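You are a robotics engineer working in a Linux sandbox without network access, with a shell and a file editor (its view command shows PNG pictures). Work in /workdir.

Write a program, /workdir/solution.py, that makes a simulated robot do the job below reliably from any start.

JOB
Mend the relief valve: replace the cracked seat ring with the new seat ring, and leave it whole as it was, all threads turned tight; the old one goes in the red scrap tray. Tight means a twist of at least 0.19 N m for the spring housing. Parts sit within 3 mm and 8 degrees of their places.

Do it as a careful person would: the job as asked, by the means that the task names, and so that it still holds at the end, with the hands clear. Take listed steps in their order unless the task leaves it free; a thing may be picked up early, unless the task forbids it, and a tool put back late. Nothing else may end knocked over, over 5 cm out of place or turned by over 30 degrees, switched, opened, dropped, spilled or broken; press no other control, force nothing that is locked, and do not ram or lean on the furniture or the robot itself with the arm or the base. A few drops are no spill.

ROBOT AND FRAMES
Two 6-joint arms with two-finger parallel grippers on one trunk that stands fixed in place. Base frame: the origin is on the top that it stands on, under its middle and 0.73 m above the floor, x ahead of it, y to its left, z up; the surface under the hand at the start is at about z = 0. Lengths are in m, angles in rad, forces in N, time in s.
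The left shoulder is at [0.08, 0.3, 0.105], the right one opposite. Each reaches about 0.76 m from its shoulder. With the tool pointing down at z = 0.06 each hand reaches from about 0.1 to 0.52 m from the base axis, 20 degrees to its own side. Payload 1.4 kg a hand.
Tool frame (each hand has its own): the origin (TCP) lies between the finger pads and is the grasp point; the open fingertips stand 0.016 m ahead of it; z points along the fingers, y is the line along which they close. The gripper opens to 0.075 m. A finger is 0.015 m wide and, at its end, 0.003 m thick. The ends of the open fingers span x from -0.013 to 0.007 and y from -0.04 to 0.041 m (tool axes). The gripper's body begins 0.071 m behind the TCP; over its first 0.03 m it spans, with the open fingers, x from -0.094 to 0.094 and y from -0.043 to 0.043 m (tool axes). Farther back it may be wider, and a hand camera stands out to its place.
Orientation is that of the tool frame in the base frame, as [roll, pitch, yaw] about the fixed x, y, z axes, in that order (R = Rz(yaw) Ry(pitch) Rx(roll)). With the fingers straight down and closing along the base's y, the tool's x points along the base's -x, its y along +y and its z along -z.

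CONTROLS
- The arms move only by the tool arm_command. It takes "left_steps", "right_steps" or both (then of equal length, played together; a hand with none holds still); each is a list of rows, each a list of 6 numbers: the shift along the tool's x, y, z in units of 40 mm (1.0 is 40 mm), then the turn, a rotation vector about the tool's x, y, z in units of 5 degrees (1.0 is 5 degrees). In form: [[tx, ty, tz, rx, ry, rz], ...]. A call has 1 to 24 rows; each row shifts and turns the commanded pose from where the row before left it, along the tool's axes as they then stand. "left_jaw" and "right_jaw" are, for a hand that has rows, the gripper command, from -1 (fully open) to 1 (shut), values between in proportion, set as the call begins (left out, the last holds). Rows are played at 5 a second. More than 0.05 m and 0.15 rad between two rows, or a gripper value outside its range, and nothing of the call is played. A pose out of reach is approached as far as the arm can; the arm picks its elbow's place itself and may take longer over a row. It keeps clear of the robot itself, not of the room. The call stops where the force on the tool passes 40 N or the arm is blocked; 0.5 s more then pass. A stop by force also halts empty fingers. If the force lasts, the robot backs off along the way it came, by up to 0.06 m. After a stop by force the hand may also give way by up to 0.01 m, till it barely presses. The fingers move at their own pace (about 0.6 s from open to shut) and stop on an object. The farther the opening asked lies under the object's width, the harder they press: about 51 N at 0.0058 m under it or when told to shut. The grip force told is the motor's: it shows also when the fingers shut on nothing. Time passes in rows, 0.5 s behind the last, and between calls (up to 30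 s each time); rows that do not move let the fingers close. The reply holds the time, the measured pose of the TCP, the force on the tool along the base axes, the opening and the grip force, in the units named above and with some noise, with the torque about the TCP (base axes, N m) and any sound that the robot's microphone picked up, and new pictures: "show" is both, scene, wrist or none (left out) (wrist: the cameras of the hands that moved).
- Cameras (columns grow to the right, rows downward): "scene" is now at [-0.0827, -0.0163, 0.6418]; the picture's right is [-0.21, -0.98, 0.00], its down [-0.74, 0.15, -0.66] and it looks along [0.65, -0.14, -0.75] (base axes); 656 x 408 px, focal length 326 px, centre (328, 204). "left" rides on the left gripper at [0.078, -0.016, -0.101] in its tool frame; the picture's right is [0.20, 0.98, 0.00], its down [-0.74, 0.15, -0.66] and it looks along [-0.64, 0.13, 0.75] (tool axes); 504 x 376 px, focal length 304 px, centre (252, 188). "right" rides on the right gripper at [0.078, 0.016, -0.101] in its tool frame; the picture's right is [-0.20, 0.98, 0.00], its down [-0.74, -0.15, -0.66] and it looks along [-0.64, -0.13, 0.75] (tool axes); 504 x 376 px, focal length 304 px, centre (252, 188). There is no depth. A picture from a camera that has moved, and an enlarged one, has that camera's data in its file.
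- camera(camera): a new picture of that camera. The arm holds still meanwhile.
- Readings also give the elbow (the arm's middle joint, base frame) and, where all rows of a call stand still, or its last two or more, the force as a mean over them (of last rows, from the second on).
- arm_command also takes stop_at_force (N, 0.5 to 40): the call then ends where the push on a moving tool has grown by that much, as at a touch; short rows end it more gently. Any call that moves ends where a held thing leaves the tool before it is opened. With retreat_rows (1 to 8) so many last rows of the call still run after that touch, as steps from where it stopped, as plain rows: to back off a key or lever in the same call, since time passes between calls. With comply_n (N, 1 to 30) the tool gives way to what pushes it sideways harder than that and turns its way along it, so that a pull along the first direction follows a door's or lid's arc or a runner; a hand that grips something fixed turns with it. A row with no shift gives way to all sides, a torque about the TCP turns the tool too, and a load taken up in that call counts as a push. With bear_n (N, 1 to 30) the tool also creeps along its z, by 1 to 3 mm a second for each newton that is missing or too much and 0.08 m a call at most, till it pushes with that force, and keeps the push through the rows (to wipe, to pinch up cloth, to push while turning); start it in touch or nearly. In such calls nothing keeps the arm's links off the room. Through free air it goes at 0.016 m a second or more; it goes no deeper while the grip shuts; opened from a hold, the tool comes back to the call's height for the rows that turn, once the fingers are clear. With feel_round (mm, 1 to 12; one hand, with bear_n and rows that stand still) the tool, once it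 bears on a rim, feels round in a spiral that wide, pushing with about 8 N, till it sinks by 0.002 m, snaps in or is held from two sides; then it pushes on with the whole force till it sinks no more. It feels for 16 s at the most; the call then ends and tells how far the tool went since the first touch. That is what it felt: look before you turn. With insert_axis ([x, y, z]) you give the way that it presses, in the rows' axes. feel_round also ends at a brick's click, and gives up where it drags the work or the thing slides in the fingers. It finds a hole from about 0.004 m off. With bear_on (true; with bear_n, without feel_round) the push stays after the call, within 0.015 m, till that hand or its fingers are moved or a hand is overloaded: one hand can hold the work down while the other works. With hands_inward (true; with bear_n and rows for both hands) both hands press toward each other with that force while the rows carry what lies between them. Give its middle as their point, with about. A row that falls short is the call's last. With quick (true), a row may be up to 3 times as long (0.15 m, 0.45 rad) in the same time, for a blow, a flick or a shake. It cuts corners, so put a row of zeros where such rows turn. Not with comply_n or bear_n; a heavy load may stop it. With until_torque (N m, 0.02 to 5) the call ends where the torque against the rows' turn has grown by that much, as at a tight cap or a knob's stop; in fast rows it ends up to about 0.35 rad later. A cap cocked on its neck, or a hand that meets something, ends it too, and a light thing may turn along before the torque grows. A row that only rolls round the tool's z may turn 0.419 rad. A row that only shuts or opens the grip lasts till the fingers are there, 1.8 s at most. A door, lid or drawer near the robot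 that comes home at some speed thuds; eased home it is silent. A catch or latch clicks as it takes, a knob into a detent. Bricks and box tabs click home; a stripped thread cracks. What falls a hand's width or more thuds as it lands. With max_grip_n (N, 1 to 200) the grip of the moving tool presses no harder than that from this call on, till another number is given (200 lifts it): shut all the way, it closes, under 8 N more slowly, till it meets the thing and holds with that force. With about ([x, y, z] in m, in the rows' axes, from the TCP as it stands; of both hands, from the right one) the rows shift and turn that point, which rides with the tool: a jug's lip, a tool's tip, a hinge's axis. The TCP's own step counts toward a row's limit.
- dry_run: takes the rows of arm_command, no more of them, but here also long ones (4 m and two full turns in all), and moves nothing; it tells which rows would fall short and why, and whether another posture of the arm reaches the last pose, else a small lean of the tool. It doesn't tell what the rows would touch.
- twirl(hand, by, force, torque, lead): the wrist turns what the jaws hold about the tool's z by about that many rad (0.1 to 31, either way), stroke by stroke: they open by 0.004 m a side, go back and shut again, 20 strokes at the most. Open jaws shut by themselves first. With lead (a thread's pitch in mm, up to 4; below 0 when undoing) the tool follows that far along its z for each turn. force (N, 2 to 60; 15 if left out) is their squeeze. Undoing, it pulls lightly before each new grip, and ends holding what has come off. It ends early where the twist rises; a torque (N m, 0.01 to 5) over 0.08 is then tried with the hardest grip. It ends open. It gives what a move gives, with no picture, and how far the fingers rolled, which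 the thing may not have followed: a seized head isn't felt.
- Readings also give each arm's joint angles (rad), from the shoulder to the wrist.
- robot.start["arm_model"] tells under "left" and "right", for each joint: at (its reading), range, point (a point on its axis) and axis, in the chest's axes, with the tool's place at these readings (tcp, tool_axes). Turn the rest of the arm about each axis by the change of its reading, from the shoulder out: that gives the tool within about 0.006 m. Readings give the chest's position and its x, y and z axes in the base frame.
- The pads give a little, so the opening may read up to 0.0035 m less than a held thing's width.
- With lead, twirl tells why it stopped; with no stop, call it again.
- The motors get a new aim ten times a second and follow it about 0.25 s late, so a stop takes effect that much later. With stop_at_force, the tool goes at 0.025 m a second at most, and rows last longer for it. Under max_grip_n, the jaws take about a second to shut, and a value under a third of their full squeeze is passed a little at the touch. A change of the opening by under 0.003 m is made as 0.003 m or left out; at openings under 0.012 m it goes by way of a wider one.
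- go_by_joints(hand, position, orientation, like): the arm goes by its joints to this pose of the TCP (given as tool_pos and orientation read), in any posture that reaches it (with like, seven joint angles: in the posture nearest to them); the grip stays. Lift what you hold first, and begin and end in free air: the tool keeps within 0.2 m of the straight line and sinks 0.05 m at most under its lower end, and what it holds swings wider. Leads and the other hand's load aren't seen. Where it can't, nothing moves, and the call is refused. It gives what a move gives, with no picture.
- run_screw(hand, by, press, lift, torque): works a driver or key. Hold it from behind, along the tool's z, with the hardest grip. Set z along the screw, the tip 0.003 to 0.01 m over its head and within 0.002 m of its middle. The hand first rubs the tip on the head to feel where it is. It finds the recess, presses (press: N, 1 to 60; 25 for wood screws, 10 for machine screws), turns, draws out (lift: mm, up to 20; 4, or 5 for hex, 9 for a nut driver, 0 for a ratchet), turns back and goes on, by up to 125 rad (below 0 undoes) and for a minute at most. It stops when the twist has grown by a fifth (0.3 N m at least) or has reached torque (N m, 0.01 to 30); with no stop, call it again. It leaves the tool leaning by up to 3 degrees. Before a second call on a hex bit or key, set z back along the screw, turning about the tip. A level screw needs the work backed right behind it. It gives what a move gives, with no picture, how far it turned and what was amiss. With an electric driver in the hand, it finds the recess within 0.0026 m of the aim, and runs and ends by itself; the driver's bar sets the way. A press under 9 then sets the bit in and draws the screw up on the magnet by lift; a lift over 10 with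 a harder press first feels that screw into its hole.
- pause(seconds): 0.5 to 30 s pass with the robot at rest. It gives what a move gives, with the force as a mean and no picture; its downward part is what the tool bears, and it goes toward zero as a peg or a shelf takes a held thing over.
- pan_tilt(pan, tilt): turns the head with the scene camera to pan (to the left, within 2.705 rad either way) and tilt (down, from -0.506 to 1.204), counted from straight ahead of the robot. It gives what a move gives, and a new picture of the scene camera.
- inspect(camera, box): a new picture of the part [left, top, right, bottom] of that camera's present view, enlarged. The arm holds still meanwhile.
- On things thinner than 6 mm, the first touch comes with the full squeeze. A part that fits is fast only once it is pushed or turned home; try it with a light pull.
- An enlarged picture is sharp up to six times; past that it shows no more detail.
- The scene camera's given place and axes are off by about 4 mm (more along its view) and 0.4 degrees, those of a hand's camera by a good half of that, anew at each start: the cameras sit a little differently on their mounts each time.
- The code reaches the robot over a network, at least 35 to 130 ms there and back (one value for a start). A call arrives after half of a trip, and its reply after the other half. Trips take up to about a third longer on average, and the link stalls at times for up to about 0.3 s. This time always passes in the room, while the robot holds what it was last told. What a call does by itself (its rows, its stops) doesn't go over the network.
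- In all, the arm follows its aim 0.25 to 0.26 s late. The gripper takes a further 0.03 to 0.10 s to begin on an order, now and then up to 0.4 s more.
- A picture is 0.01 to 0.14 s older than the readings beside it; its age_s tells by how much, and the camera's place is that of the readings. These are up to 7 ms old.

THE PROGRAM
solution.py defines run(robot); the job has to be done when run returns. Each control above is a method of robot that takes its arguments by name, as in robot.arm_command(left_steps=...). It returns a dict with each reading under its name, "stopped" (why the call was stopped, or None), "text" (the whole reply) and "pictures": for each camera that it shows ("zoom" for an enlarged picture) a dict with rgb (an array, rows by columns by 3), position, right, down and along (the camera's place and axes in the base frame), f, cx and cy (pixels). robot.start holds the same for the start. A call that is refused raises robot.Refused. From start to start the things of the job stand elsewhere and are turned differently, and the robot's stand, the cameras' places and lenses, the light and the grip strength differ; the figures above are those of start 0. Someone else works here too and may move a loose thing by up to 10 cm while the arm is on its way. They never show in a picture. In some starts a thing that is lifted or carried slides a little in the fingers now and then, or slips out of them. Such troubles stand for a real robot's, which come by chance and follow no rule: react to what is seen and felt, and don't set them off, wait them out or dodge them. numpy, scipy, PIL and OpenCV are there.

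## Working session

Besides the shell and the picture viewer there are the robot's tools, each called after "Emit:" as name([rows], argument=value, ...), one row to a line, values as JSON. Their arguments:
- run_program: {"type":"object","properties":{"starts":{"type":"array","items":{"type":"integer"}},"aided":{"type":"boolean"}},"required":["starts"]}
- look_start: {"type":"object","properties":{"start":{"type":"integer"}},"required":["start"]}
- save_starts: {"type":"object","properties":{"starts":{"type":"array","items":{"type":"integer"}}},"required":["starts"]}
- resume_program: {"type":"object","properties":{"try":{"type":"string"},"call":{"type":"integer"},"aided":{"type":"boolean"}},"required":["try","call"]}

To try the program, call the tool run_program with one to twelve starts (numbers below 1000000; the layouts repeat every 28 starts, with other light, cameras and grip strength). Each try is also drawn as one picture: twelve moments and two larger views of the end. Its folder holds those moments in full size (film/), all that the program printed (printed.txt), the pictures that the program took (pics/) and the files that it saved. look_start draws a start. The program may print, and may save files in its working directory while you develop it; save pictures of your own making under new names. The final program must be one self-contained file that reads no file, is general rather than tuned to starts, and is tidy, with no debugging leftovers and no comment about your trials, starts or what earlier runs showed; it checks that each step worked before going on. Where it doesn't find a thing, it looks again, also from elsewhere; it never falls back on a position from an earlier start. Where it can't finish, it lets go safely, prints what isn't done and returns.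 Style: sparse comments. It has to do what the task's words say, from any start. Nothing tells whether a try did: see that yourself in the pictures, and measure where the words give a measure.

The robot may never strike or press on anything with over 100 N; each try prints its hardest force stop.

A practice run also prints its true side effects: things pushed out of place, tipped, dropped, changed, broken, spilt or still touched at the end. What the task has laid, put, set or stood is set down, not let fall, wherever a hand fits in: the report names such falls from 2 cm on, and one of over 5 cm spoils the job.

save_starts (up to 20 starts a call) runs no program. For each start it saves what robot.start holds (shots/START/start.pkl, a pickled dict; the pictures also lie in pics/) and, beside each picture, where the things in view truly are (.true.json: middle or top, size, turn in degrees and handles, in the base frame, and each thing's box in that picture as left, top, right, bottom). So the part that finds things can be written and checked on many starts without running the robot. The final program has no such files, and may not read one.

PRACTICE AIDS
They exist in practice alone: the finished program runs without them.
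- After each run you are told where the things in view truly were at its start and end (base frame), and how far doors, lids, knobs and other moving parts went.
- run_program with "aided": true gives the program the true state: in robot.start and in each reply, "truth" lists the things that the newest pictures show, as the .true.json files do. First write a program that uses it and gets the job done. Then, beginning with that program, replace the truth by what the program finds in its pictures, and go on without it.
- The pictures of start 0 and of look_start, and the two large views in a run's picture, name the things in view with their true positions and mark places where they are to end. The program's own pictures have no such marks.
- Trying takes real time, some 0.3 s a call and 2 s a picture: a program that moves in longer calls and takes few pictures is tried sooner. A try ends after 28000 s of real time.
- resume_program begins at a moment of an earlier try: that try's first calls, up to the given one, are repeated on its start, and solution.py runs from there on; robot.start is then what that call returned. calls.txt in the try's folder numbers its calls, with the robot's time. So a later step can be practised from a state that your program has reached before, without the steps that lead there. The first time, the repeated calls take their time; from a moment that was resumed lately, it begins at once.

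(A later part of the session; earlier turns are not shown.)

View /workdir/tmp/m.png

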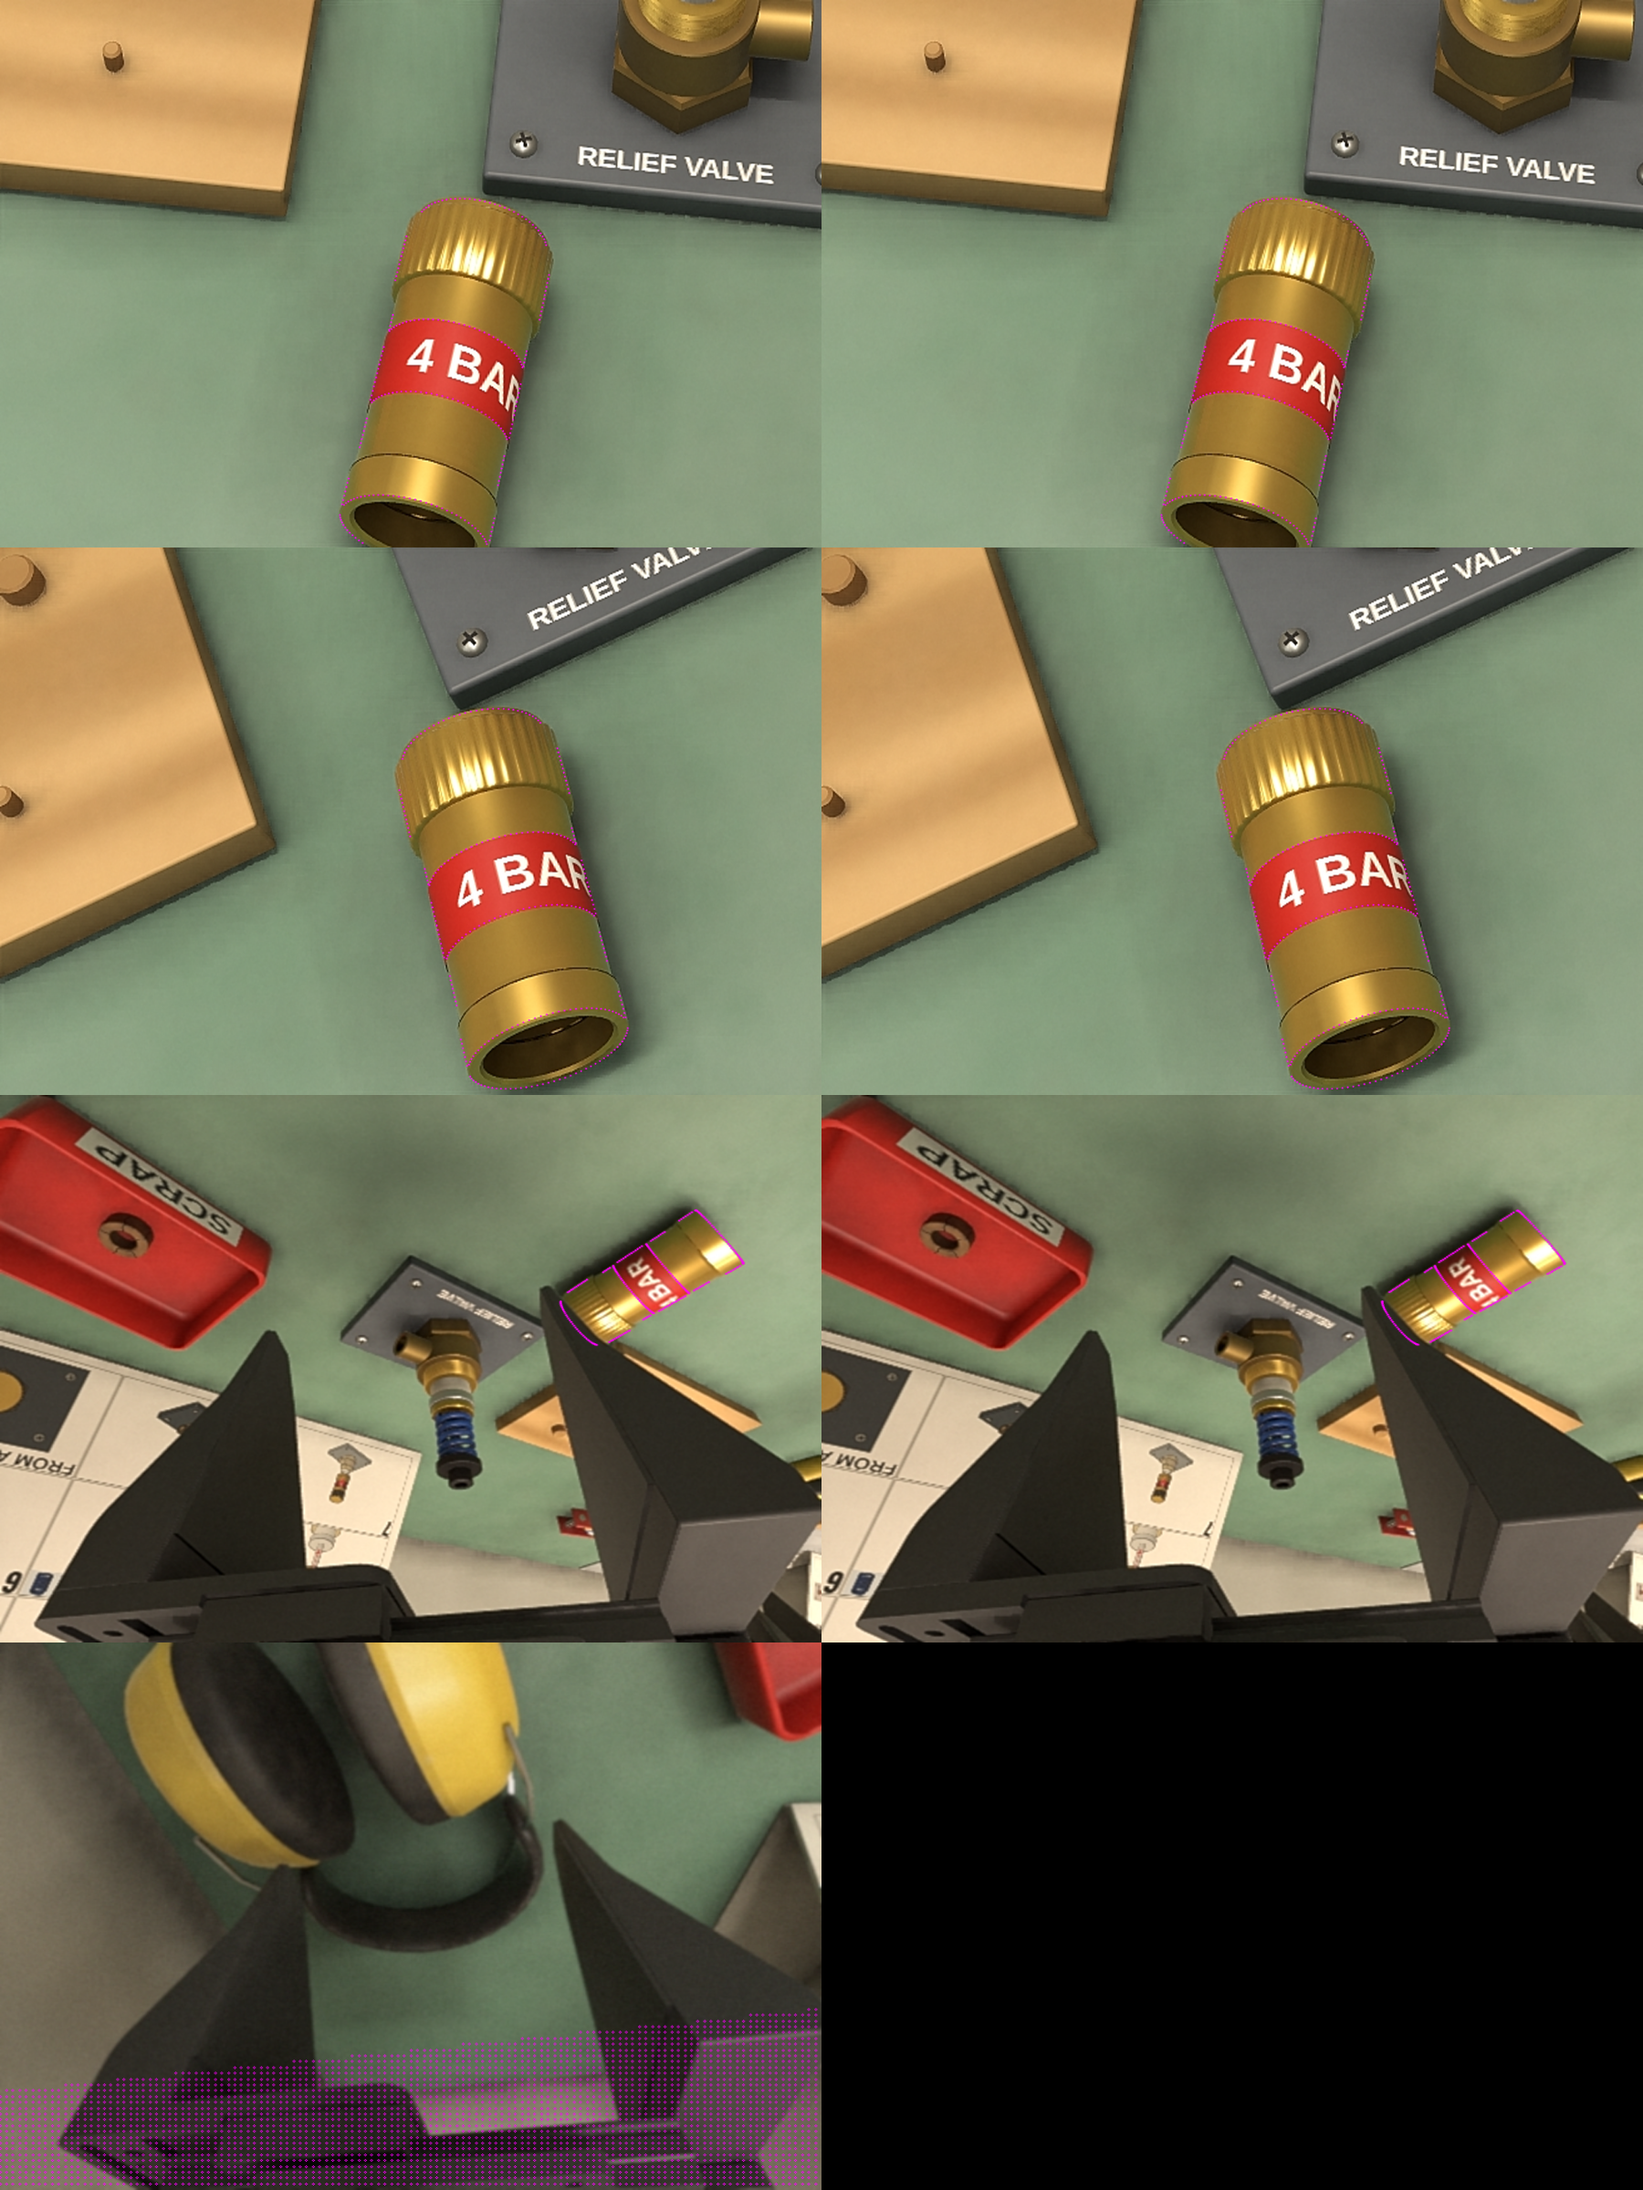

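```bash
cd /workdir && wc -l motion.py vision.py job.py harness.py && cat motion.py
```

```text
  221 motion.py
  377 vision.py
  689 job.py
   71 harness.py
 1358 total
from collections import namedtuple
from contextlib import suppress

import cv2
import numpy as np
from numpy.linalg import inv, norm
from scipy.ndimage import distance_transform_edt, gaussian_filter
from scipy.spatial import ConvexHull
from scipy.spatial.transform import Rotation

UP = np.array([0.0, 0.0, 1.0])


class Trouble(Exception):
    pass


def rot(v):
    return cv2.Rodrigues(np.asarray(v, float))[0]


def frame(p, R=np.eye(3)):
    T = np.eye(4)
    T[:3, :3], T[:3, 3] = R, p
    return T


def apply(T, points):
    return np.asarray(points) @ T[:3, :3].T + T[:3, 3]


def twist(A, B):
    return np.r_[B[:3, 3] - A[:3, 3], Rotation.from_matrix(B[:3, :3] @ A[:3, :3].T).as_rotvec()]


def nudged(T, step):
    step = np.r_[step, np.zeros(6 - len(step))]
    return frame(T[:3, 3] + step[:3], rot(step[3:]) @ T[:3, :3])


def raised(T, by):
    return nudged(T, by * UP)


def turned(T, angle, about):
    about = np.r_[about[:2], 0]
    return frame(about, rot(angle * UP)) @ frame(-about) @ T


def tool(point, heading, lean, at=(0, 0, 0)):
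    """Tool pose that leans toward the heading and has its own point `at` on the given point."""
    return frame(point, rot([0, 0, heading]) @ rot([0, -lean, 0]) @ np.diag([-1.0, 1.0, -1.0])) @ frame(-np.array(at))


class Arm:
    """Kinematics with a model of the readings' errors, and moves that allow for sag and friction."""
    JOINTS = [0, 1, 3, 4, 5, 6]
    STIFFNESS = np.array([80.0, 80.0, 80.0, 10.0, 10.0, 10.0])
    ROW_UNITS, RESOLUTION = np.repeat([0.04, np.radians(5)], 3), np.repeat([1e-4, np.radians(0.01)], 3)
    DRAG, REACH_DRAG = np.array([4.3, 2.0, 9.5, 9.0, 7.3, 5.7]) * 1e-3, np.eye(6)[1] * 0.027

    def __init__(self, robot, name):
        self.robot, self.name = robot, name
        model, chest = robot.start["arm_model"][name], np.array(robot.start["chest position"])
        self.zero, self.limits, self.points, self.axes = (
            np.array(model[k])[self.JOINTS] for k in ("at", "range", "point", "axis"))
        self.points = self.points + chest
        self.axes /= norm(self.axes, axis=1)[:, None]
        self.home = frame(model["tcp"] + chest, Rotation.from_matrix(np.transpose(model["tool_axes"])).as_matrix())
        self.base = self.points[0, :2]
        self.offsets, self.shift, self.load = np.zeros(6), np.zeros(3), 0.0
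        self.read(robot.start)
        self.aim = self.chain(self.q)[0]

    def read(self, reply):
        self.reply = reply
        R = Rotation.from_euler("xyz", reply[self.name + "_orientation"]).as_matrix()
        self.q = np.array(reply[self.name + "_joint angles"])[self.JOINTS]
        self.agree(frame(reply[self.name + "_tool_pos"], R))
        self.opening = reply[self.name + "_opening"]

    def agree(self, told):
        """Sharpens the joint angles with a reading of the tool's pose."""
        T, J = self.chain(self.q)
        weighted = J.T * np.repeat([100.0, 6.0], 3)
        self.q = self.q + np.linalg.solve(weighted @ J + np.eye(6), weighted @ twist(T, told))

    def chain(self, q):
        R, t, axes, points = np.eye(3), np.zeros(3), [], []
        for axis, point, angle in zip(self.axes, self.points, q - self.zero):
            axes.append(R @ axis)
            points.append(R @ point + t)
            R = R @ rot(axis * angle)
            t = points[-1] - R @ point
        T = frame(t, R) @ self.home
        return T, np.vstack([np.cross(axes, T[:3, 3] - points).T, np.transpose(axes)])

    def forward(self, q):
        T, J = self.chain(q + self.offsets)
        return frame(self.shift) @ T, J

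    @property
    def pose(self):
        return self.forward(self.q)[0]

    def solve(self, T, q=None):
        """Joint angles for a pose, and their distance from the nearest joint limit."""
        if q is None:
            q = self.zero + np.eye(6)[0] * self.axes[0, 2] * self.bearing(T[:3, 3])
        for _ in range(25):
            now, J = self.forward(q)
            miss = twist(now, T)
            if np.abs(miss).max() < 1e-5:
                return q, min((q - self.limits[:, 0]).min(), (self.limits[:, 1] - q).min())
            step = np.linalg.solve(J.T @ J + 1e-6 * np.eye(6), J.T @ miss)
            q = q + step * min(1.0, 0.5 / np.abs(step).max())
        return q, -1.0

    def bearing(self, p):
        return np.arctan2(p[1] - self.base[1], p[0] - self.base[0])

    def reachable(self, T):
        """The pose, leant outward as far as the arm needs to get there."""
        bearing = self.bearing(T[:3, 3])
        for lean in np.arange(8) * 0.08:
            leant = nudged(T, [0, 0, 0, lean * np.sin(bearing), -lean * np.cos(bearing), 0])
            if self.solve(leant)[1] > 0.04:
                break
        return leant

    def play(self, rows, jaw=None, **options):
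        if jaw is not None:
            options[self.name + "_jaw"] = float(np.clip(1 - jaw / 0.0375, -1, 1))
        for first in range(0, len(rows), 24):
            self.read(self.robot.arm_command(**{self.name + "_steps": rows[first:first + 24]}, **options))
            if self.reply["stopped"]:
                self.aim = self.chain(self.q)[0]
                return False
        return True

    def send(self, aims, **options):
        """Sets the motors' aim to one posture after another, in whole steps of the robot's resolution."""
        rows = []
        for T in (self.chain(aim)[0] for aim in aims):
            step = twist(self.aim, T)
            for left in range(int(max(norm(step[:3]) / 0.048, norm(step[3:]) / 0.148)) + 1, 0, -1):
                step = (twist(self.aim, T).reshape(2, 3) @ self.aim[:3, :3]).ravel() / left
                step = np.rint(step / self.RESOLUTION) * self.RESOLUTION
                self.aim = self.aim @ frame(step[:3], rot(step[3:]))
                rows.append((step / self.ROW_UNITS).round(6).tolist())
        return self.play(rows, **options)

    def lead(self, q, way):
        """How far the motors' aim has to lie past a posture to move each joint its way, or (0) to rest."""
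        lever = self.chain(q)[1][2]
        return self.load * lever / self.STIFFNESS + way * (self.DRAG + np.abs(lever[1]) * self.REACH_DRAG)

    def follow(self, path, **options):
        q, way, aims = self.q, np.zeros(6), []
        for posture in path:
            moving = np.abs(posture - q) > 7e-4
            way, q = np.where(moving, np.sign(posture - q), way), np.where(moving, posture, q)
            aims.append(q + self.lead(q, way))
        return self.send(aims, **options)

    def rest(self):
        self.follow([self.q])

    def route(self, goals, step, turn):
        """Postures through the goals; the way curves round the arm's base."""
        path, T = [self.q], self.pose
        for goal in goals:
            swing = self.bearing(goal[:3, 3]) - self.bearing(T[:3, 3])
            way, whole = twist(T, turned(goal, -swing, self.base)), twist(T, goal)
            n = int(max(norm(whole[:3]) / step, norm(whole[3:]) / turn)) + 1
            for s in np.arange(1, n + 1) / n:
                q, margin = self.solve(turned(nudged(T, way * s), swing * s, self.base), path[-1])
                if margin < -0.15:
                    raise Trouble(f"the {self.name} arm cannot reach where it has to go")
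                path.append(np.clip(q, self.limits[:, 0] + 0.015, self.limits[:, 1] - 0.015))
            T = goal
        return path[1:]

    def move(self, *goals, step=0.025, turn=0.1, **options):
        return self.follow(self.route(goals, step, turn), **options)

    def settle(self, goal, within=0.001):
        for _ in range(4):
            miss = twist(self.pose, goal)
            if norm(miss[:3]) < within and norm(miss[3:]) < 10 * within:
                break
            self.move(goal)

    def point_slopes(self, at):
        T, J = self.forward(self.q)
        return J[:3] + np.cross(J[3:].T, T[:3, :3] @ at).T

    def inch(self, at, target, within=0.0004):
        """Brings a point of the tool to a target with shoulder and wrist alone; friction holds the other joints."""
        joints, push, rest = [1, 3, 4], np.zeros(6), self.q
        for _ in range(14):
            slopes, turn = self.point_slopes(at)[:, joints], np.zeros(6)
            miss = target - apply(self.pose, at)
            need = np.linalg.solve(slopes, miss)
            turn[joints] = need * (np.abs(need) * norm(slopes, axis=0) > within * np.array([3, 1, 1]))
            if norm(miss[:2]) < within and abs(miss[2]) < 3 * within or not turn.any():
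                break
            before, way = self.q, np.sign(turn)
            rest = np.where(np.isin(range(6), joints), before, rest)
            if not self.send([rest + 0.8 * turn + self.lead(before, way) + push]):
                break
            push[joints] += 0.4 * (0.8 * turn - (self.q - before))[joints]

    def sink(self, at, depth, **options):
        """Lowers a point of the tool with the shoulder alone."""
        step = -np.eye(6)[1] * depth / self.point_slopes(at)[2, 1]
        rows = int(abs(depth) / 0.004) + 1
        return self.follow([self.q + step * (i + 1) / rows for i in range(rows)], **options)

    def jaws(self, opening, force=200):
        self.play([[0.0] * 6] * (6 if opening == 0 else 2), jaw=opening, max_grip_n=force)
```

```bash
cd /workdir && cat vision.py
```

```text
from motion import *

ANY, MAT, BRASS, RED, WHITE, DARK, BLUE = range(7)
CUES = np.array([[0, 0, 0], [-1, 1, 0], [0.3, 0.3, -0.7], [0.8, -0.8, 0], [0.5, -0.5, 0.6],
                 [-0.2, -0.2, -0.2], [-0.7, 0, 0.7]], np.float32)


class View:
    def __init__(self, picture):
        axes = np.column_stack([picture[k] for k in ("right", "down", "along")])
        self.pose = frame(picture["position"], Rotation.from_matrix(axes).as_matrix())
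        self.f, self.centre = picture["f"], np.array([picture["cx"], picture["cy"]]) - 0.5
        self.rgb = np.asarray(picture["rgb"], np.float32)
        self.size = np.array(self.rgb.shape[1::-1])

    @property
    def eye(self):
        return self.pose[:3, 3]

    def project(self, points):
        local = (points - self.eye) @ self.pose[:3, :3]
        return self.centre + self.f * local[..., :2] / np.maximum(local[..., 2:], 1e-3)

    def hit(self, pixels, z):
        xy = (np.asarray(pixels, float) - self.centre) / self.f
        rays = np.concatenate([xy, np.ones_like(xy[..., :1])], -1) @ self.pose[:3, :3].T
        return self.eye + rays * (z - self.eye[2]) / np.minimum(rays[..., 2:], -1e-3)

    def shows(self, pixels, margin=2):
        return ((pixels >= margin) & (pixels <= self.size - 1 - margin)).all(-1)


def hidden(points, eye, solids):
    """Which points a stack of coaxial cylinders (radius, low, high) hides from the eye."""
    out = np.zeros(len(points), bool)
    ray = eye - points
    for radius, low, high in solids:
        ends = (np.array([low + 2e-4, high - 2e-4]) - points[:, 2:]) / (ray[:, 2:] + 1e-9)
        first, last = np.clip(ends.min(1), 0, 1), np.clip(ends.max(1), 0, 1)
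        nearest = np.clip(-(points[:, :2] * ray[:, :2]).sum(1) / (ray[:, :2] ** 2).sum(1), first, last)
        gap = np.linalg.norm(points[:, :2] + nearest[:, None] * ray[:, :2], axis=1)
        out |= (last > first) & (gap < radius - 2e-4)
    return out


class Shape:
    """A turned part as seen: its edges as points, tangents, inward directions and colour cues."""

    def __init__(self, solids=(), walls=(), rims=(), lines=None):
        self.solids, self.walls, self.rims, self.lines = list(solids), list(walls), list(rims), lines

    def topped(self, other, z):
        return Shape(self.solids + [(r, a + z, b + z) for r, a, b in other.solids],
                     self.walls + [(r, a + z, b + z, cue) for r, a, b, cue in other.walls],
                     self.rims + [(r, a + z, *rest) for r, a, *rest in other.rims], self.lines)

    def edges(self, eye):
        parts = list(self.lines(eye)) if self.lines else []
        facing, distance = np.arctan2(eye[1], eye[0]), np.hypot(*eye[:2])
        for radius, low, high, cue in self.walls:
            for side in (-1, 1):
                angle = facing + side * np.arccos(min(radius / distance, 1.0))
                out = np.array([np.cos(angle), np.sin(angle), 0])
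                heights = np.linspace(low, high, int((high - low) / 0.0015) + 3)[1:-1, None]
                parts.append((radius * out + heights * UP, UP, -out, cue))
        for radius, z, inward, span, cue in self.rims:
            angles = facing + np.radians(np.linspace(*span, int(radius * (span[1] - span[0]) / 0.09) + 2))
            out = np.column_stack([np.cos(angles), np.sin(angles), 0 * angles])
            parts.append((radius * out + z * UP, np.cross(UP, out), inward[0] * out + inward[1] * UP, cue))
        points, tangents, inward = (np.vstack([np.broadcast_to(p[k], p[0].shape) for p in parts]) for k in range(3))
        cues = np.concatenate([np.full(len(p[0]), p[3]) for p in parts])
        seen = ~hidden(points, eye, self.solids)
        return points[seen], tangents[seen], inward[seen], cues[seen]


def plate_outline(eye):
    half, bevel = np.array([0.045, 0.06, 0.006]) - PLATE_BEVEL, PLATE_BEVEL
    for axis in (0, 1):
        for side in (-1, 1):
            out, along = side * np.eye(3)[axis], np.eye(3)[1 - axis]
            near = eye @ out > half[axis] + bevel
            core = half[axis] * out + (0.006 + (-1 if near else 1) * half[2]) * UP
            normal = np.cross(along, eye - core)
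            normal *= np.sign(normal @ (out - UP if near else out + UP)) / np.linalg.norm(normal)
            spots = np.linspace(-1, 1, 40)[:, None] * (half[1 - axis] - 0.003)
            yield core + bevel * normal + spots * along, along, normal, MAT


PLATE_BEVEL = 0.002
NEAR, ALL, FAR = (-75, 75), (-178, 178), (95, 265)
IN, OUT, ABOVE, BELOW = (-1, 0), (1, 0), (0, 1), (0, -1)


class Outline:
    """The edges of a shape at a pose, as one view should show them."""

    def __init__(self, view, shape, pose, blockers=()):
        inverse = np.linalg.inv(pose)
        points, tangents, inward, cues = shape.edges(apply(inverse, view.eye))
        points, tangents, inward = apply(pose, points), tangents @ pose[:3, :3].T, inward @ pose[:3, :3].T
        pixels = view.project(points)
        keep = view.shows(pixels)
        for blocker in blockers:
            keep &= ~blocker(points, view.eye)
        points, tangents, inward, self.cues, self.pixels = (a[keep] for a in (points, tangents, inward, cues, pixels))
        slopes = np.stack([view.project(points + 1e-5 * e) - self.pixels for e in np.eye(3)], -1) / 1e-5
        along = np.einsum("nij,nj->ni", slopes, tangents)
        self.along = along / (np.linalg.norm(along, axis=1, keepdims=True) + 1e-9)
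        across = self.along[:, ::-1] * [1, -1]
        self.across = across * np.where(np.einsum("ni,nij,nj->n", across, slopes, inward) < 0, -1, 1)[:, None]
        lever = points - pose[:3, 3]
        self.shift, self.slide = (np.hstack([g, np.cross(lever, g)]) for g in (
            np.einsum("ni,nij->nj", d, slopes) for d in (self.across, self.along)))
        self.view = view

    def response(self, cell, reach, width):
        """Edge strength on a small grid round each point; the first axis runs across the edge."""
        rgb = cv2.GaussianBlur(self.view.rgb, (0, 0), max(0.6 * cell, 0.7))
        a, b = np.arange(-reach - 1, reach + 2) * cell, np.arange(-width, width + 1) * cell
        at = (self.pixels[:, None, None] + a[:, None, None] * self.across[:, None, None]
              + b[:, None] * self.along[:, None, None]).astype(np.float32)
        flat = at.reshape(len(at), -1, 2)
        patch = cv2.remap(rgb, flat, None, cv2.INTER_LINEAR, borderMode=cv2.BORDER_REPLICATE).reshape(*at.shape[:3], 3)
        step = (patch[:, 2:] - patch[:, :-2]) * (110 / self.view.rgb.mean())
        signed = np.maximum(np.einsum("nabc,nc->nab", step, CUES[self.cues]), 0)
        return np.where((self.cues == ANY)[:, None, None], 0.4 * np.linalg.norm(step, axis=-1), signed)


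def search(view, shape, pose, spread, blockers=()):
    """Rough pose, from random trials within the spread (a matrix of twists, one a column)."""
    rng = np.random.default_rng(0)
    for scale in (1.0, 0.35):
        outline = Outline(view, shape, pose, blockers)
        if len(outline.cues) < 12:
            break
        shift, slide = outline.shift @ spread * scale, outline.slide @ spread * scale
        cell = max(np.median(np.sqrt((shift ** 2 + slide ** 2).sum(1))) * 2.4 / 22, 0.8)
        strength = outline.response(cell, 22, 22)
        strength = strength / (strength + 12) * np.where(outline.cues == ANY, 0.4, 1.0)[:, None, None]
        index = np.arange(len(shift))[:, None]
        trials = rng.normal(size=(spread.shape[1], 4000))
        for blur, jitter in ((1.6, 0.25), (1.2, 0.15), (0.8, 0.08), (0.5, 0.04), (0.5, 0)):
            field = gaussian_filter(strength, (0, blur, 0))
            a, b = (np.clip(np.rint(g @ trials / cell).astype(int) + 22, 0, 44) for g in (shift, slide))
            score = field[index, a, b].mean(0) - 0.003 * (trials ** 2).sum(0)
            best = trials[:, np.argsort(-score)[:40]]
            trials = np.hstack([best, np.repeat(best, 40, 1) + jitter * rng.normal(size=(len(best), 1600))])
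        pose = nudged(pose, spread @ best[:, 0] * scale)
    return pose


def refine(view, shape, pose, prior, spread, blockers=()):
    """Pose fitted to the nearest edges, and the share of the outline that lies on one."""
    unspread = np.linalg.pinv(spread)
    for widths in ((2.5, 1.8), (1.5, 1.0), (1.0, 0.8, 0.8)):
        outline = Outline(view, shape, pose, blockers)
        if len(outline.cues) < 12:
            return pose, 0.0, None
        strength, shift = outline.response(1.0, 8, 1).mean(2), outline.shift @ spread
        before, peak, after = strength[:, :-2], strength[:, 1:-1], strength[:, 2:]
        spots = np.arange(-7, 8) + np.clip(0.5 * (after - before) / np.maximum(2 * peak - before - after, 1e-6), -0.5, 0.5)
        worth = (peak > before) * (peak >= after) * peak ** 2 / (peak ** 2 + 25)
        strayed = unspread @ twist(prior, pose)
        step = np.zeros(spread.shape[1])
        for width in widths:
            for _ in range(3):
                pull = worth * np.exp(-0.5 * ((spots - (shift @ step)[:, None]) / width) ** 2)
                weight = pull.sum(1) / (pull.sum(1) + 0.15)
                goal = (pull * spots).sum(1) / (pull.sum(1) + 1e-9)
                pulled = shift.T * weight / 2.0 ** 2
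                step = np.linalg.solve(pulled @ shift + np.eye(len(step)), pulled @ goal - strayed)
        pose = nudged(pose, spread @ step)
    return pose, float((pull.sum(1) > 0.2).mean()), (outline.shift.T * weight / 2.0 ** 2) @ outline.shift


def loose(shift, tilt=0.0, turn=0.0):
    sizes = np.r_[np.broadcast_to(shift, 3), tilt, tilt, turn]
    return np.diag(sizes)[:, sizes > 0]


def fit(view, shape, pose, spread, blockers=()):
    return refine(view, shape, search(view, shape, pose, spread, blockers), pose, spread, blockers)


def ring_shape(cue):
    return Shape(solids=[(0.0124, 0, 0.0115)], walls=[(0.0125, 0.001, 0.011, cue)],
                 rims=[(0.0125, 0.0005, ABOVE, NEAR, cue), (0.0123, 0.0116, IN, FAR, cue), (0.0072, 0.012, OUT, ALL, ANY)])


BODY = Shape(solids=[(0.0212, 0.012, 0.049)], walls=[(0.0213, 0.040, 0.049, BRASS)], lines=plate_outline)
BOSS = BODY.topped(Shape(solids=[(0.016, 0.05, 0.062)], walls=[(0.01696, 0.052, 0.060, ANY)],
                         rims=[(0.02144, 0.04927, ABOVE, NEAR, ANY), (0.01665, 0.05, ABOVE, NEAR, ANY),
                               (0.01613, 0.062, IN, ALL, ANY)]), 0)
HOUSING = Shape(solids=[(0.0212, 0, 0.012), (0.0203, 0.012, 0.067), (0.022, 0.067, 0.087)],
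                walls=[(0.0213, 0.001, 0.011, BRASS), (0.0204, 0.018, 0.029, BRASS), (0.0207, 0.032, 0.051, RED),
                       (0.0204, 0.054, 0.061, BRASS), (0.0222, 0.069, 0.086, BRASS)],
                rims=[(0.0207, 0.0306, ABOVE, NEAR, RED), (0.0207, 0.0524, BELOW, NEAR, RED),
                      (0.020, 0.0913, IN, (115, 245), BRASS)])
TOPPLED = HOUSING.topped(Shape(rims=[(0.0213, 0.0003, ABOVE, NEAR, BRASS), (0.0213, 0.0003, IN, FAR, BRASS),
                                     (0.0200, 0.0913, BELOW, NEAR, BRASS)]), 0)
STACK = Shape(solids=[(0.0139, 0, 0.0064), (0.0128, 0.007, 0.0124), (0.011, 0.013, 0.048), (0.0128, 0.048, 0.054),
                      (0.0066, 0.054, 0.0625)],
              walls=[(0.014, 0.0005, 0.006, ANY), (0.0129, 0.0075, 0.012, BRASS), (0.0129, 0.048, 0.054, DARK),
                     (0.00675, 0.054, 0.0625, DARK)],
              rims=[(0.014, -0.0002, ABOVE, NEAR, ANY), (0.014, 0.0064, BELOW, NEAR, ANY),
                    (0.0129, 0.00704, ABOVE, NEAR, BRASS), (0.0129, 0.0124, BELOW, NEAR, ANY)])
NEW_RING, OLD_RING = ring_shape(WHITE), ring_shape(ANY)
SHOULDER, SEAT, SEAT_TOP, THREAD_START = 0.05, 0.062, 0.074, 0.056
CLOSED = BODY.topped(HOUSING, SHOULDER)

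FINGER_EDGES = np.array([[[5, 0, 15.7], [-4.8, 0, 15.2]], [[-5.5, 0, 14.8], [-13.5, 0, 6.5]],
                         [[5.6, 3, 15.5], [5.55, 5.5, 1.8]], [[5.55, 5.5, 1.8], [3.8, 8.5, -7.1]]]) / 1000


def finger_shape(opening):
    def lines(eye):
        for side in (-1, 1):
            for k, (a, b) in enumerate((FINGER_EDGES + [0, opening / 2, 0]) * [1, side, 1]):
                yield np.linspace(a, b, 14)[1:-1], b - a, np.array([0, side if k < 2 else -side, 0]), DARK
    return Shape(lines=lines)


FINGER_HULL = np.array([[5, 0, 16], [-5, 0, 15.5], [5.6, 3, 16], [-5, 3, 15.5], [14, 3, -62], [14, 25, -62],
                        [-55, 0, -40], [-55, 0, -62], [-30, 25, -62]]) / 1000
PALM = np.array([[x, y, z] for x in (-0.05, 0.028) for y in (-0.08, 0.08) for z in (-0.09, -0.071)])


def convex_blocker(corners):
    planes = ConvexHull(corners).equations

    def blocks(points, eye):
        height, slope = points @ planes[:, :3].T + planes[:, 3], (eye - points) @ planes[:, :3].T + 1e-12
        cross = -height / slope
        return np.where(slope < 0, cross, 0).max(1) < np.where(slope > 0, cross, 1).min(1)
    return blocks


def shape_blocker(shape, pose):
    return lambda points, eye: hidden(apply(inv(pose), points), apply(inv(pose), eye), shape.solids)


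def around(pose, radius, low, high):
    return apply(pose, [[radius * np.cos(a), radius * np.sin(a), z] for a in np.arange(8) * np.pi / 4 for z in (low, high)])


def take(robot, camera, lens, points=None):
    """A picture, enlarged round the given points."""
    if points is None:
        return View(robot.camera(camera=camera)["pictures"][camera])
    pixels = lens.project(points)
    low, high = np.clip(pixels.min(0), 0, lens.size), np.clip(pixels.max(0), 0, lens.size)
    size = lens.size * max(((high - low) / lens.size).max(), 1 / 6)
    low = np.clip((low + high - size) / 2, 0, lens.size - size)
    high = low + size
    return View(robot.inspect(camera=camera, box=[int(v) for v in (*low, *high)])["pictures"]["zoom"])


class Hand(Arm):
    """An arm with its camera; each sight of the valve corrects the model of the arm."""

    def __init__(self, robot, name):
        super().__init__(robot, name)
        self.lens = View(robot.start["pictures"][name])
        self.mount = self.camera = inv(self.pose) @ self.lens.pose
        self.doubt = np.diag(np.r_[[0.03] * 6, 0.005, 0.005, 0.002] ** 2)
        self.sighted, self.part, self.held = self.q, None, None

    @property
    def carried(self):
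        return self.pose @ self.held

    def holds(self):
        return abs(self.opening - self.part.width) < self.part.play

    def look(self, points=None):
        self.lens.pose = self.pose @ self.camera
        view = take(self.robot, self.name, self.lens, points)
        self.agree(view.pose @ inv(self.mount))
        view.pose = self.pose @ self.camera
        return view

    def fingers(self):
        hull = FINGER_HULL + [0, self.opening / 2, 0]
        return [convex_blocker(apply(self.pose, corners)) for corners in (hull, hull * [1, -1, 1], PALM)]

    def find_fingers(self):
        reach = self.opening / 2 + 0.015
        view = self.look(apply(self.pose, [[0.008, y, z] for y in (-reach, reach) for z in (-0.015, 0.028)]))
        seen, support, _ = fit(view, finger_shape(self.opening), self.pose, loose(0.003))
        if support > 0.6:
            self.camera = inv(seen) @ view.pose
        return support > 0.6

    def slopes(self, point):
        T, J = self.forward(self.q)
        return np.vstack([np.hstack([J[:3] + np.cross(J[3:].T, point - T[:3, 3]).T, np.eye(3)]), np.pad(J[3:], ((0, 0), (0, 3)))])

    def sight(self, view, shape, pose, blockers=()):
        """Corrects the arm's model, and the view with it, from a thing whose pose is known."""
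        drift = 0.002 + 0.004 * min(np.abs(self.q - self.sighted).max(), 1.0)
        doubt = self.doubt + np.diag(np.r_[[drift] * 6, [0.0005] * 3] ** 2)
        G = self.slopes(pose[:3, 3])
        seen, support, knowledge = fit(view, shape, pose, np.linalg.cholesky(G @ doubt @ G.T), [*self.fingers(), *blockers])
        if support < 0.55:
            return False
        true = pose @ inv(seen) @ self.pose
        H = self.slopes(true[:3, 3])
        for _ in range(3):
            step = doubt @ H.T @ np.linalg.solve(H @ doubt @ H.T, twist(self.pose, true))
            self.offsets, self.shift = self.offsets + step[:6], self.shift + step[6:]
        self.doubt, self.sighted = inv(inv(doubt) + G.T @ knowledge @ G), self.q
        view.pose = self.pose @ self.camera
        return True


class Bench:
    """One view of the table, sorted by colour and laid out flat."""
    CELL, CORNER = 0.002, np.array([-0.02, -0.62])
    PLACES = np.stack(np.mgrid[:360, :700], -1) * CELL + CORNER

    def __init__(self, view):
        self.view = view
        rgb = cv2.GaussianBlur(view.rgb, (0, 0), 0.8) + 6
        green = (rgb[..., 1] > 1.07 * rgb[..., 0]) & (rgb[..., 1] > 1.04 * rgb[..., 2]) & (rgb[..., 1] > 50)
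        tone = np.log(rgb / (np.median(rgb[green], 0) if green.mean() > 0.01 else rgb.mean() * np.array([0.9, 1.1, 0.92])))
        light = tone[..., 1]
        warm, cool = tone[..., 0] - light, tone[..., 2] - light
        self.mat = (np.abs(warm) < 0.075) & (np.abs(cool) < 0.09) & (light > -0.9) & (light < 0.35)
        self.red = (warm > 0.75) & (cool > -0.35)
        self.brass = (warm > 0.25) & (cool < -0.3)
        self.pale = (warm > 0.09) & (warm < 0.35) & (cool > -0.1) & (light > -0.1)
        self.brown = (warm > 0.35) & (warm < 0.8) & (cool > -0.3) & (light < -0.25)

    def flat(self, mask, z, nearer=0.0):
        toward = self.view.eye[:2] - self.PLACES
        places = self.PLACES + nearer * toward / (norm(toward, axis=-1, keepdims=True) + 1e-9)
        pixels = self.view.project(np.dstack([places, np.full(places.shape[:2], z)]))
        return cv2.remap(mask.astype(np.float32), pixels.astype(np.float32), None, cv2.INTER_LINEAR)

    def share(self, layer, inner, outer):
        n = int(outer / self.CELL)
        distance = np.hypot(*np.mgrid[-n:n + 1, -n:n + 1]) * self.CELL
        kernel = ((distance >= inner) & (distance <= outer)).astype(np.float32)
        return cv2.filter2D(layer, -1, kernel / kernel.sum())

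    def peaks(self, score, least, z):
        for _ in range(4):
            best = np.unravel_index(score.argmax(), score.shape)
            if score[best] < least:
                return
            yield frame([*self.PLACES[best], z])
            score = score * (norm(self.PLACES - self.PLACES[best], axis=-1) > 0.03)

    def housings(self, z):
        bands = [self.share(self.flat(mask, z + height, 0.02), 0, 0.008)
                 for mask, height in ((self.brass, 0.016), (self.red | self.pale, 0.041), (self.red, 0.041), (self.brass, 0.075))]
        return self.peaks(np.prod(bands, 0), 0.04, z)

    def labels(self):
        red, brass = self.flat(self.red, 0.035), self.flat(self.brass, 0.035)
        return self.peaks(self.share(red, 0, 0.012) * np.minimum(self.share(brass, 0.016, 0.034), 0.4), 0.04, 0)

    def rings(self, colour, ground, z=0.0):
        ring, ground = self.flat(colour, z + 0.009), self.flat(ground, z + 0.006)
        score = self.share(ring, 0.006, 0.013) - self.share(ring, 0.02, 0.026)
        return self.peaks(score * self.share(ground, 0.02, 0.03), 0.1, z)

    def tray(self):
        red = self.flat(self.red, 0.035) * self.flat(self.red, 0.002)
        evidence = red - np.maximum(self.flat(self.mat, 0.035), self.flat(self.mat, 0.002))
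        grid, best = np.stack(np.mgrid[-42:43, -42:43], -1) * self.CELL, (0.25, None)
        for yaw in np.arange(18) * np.pi / 18:
            kernel = (np.abs(grid @ rot(yaw * UP)[:2, :2]) < [0.065, 0.05]).all(-1).astype(np.float32)
            score = cv2.filter2D(evidence, -1, kernel / kernel.sum())
            if score.max() > best[0]:
                best = score.max(), frame([*self.PLACES[score > score.max() - 0.005].mean(0), 0], rot(yaw * UP))
        return best[1]
```

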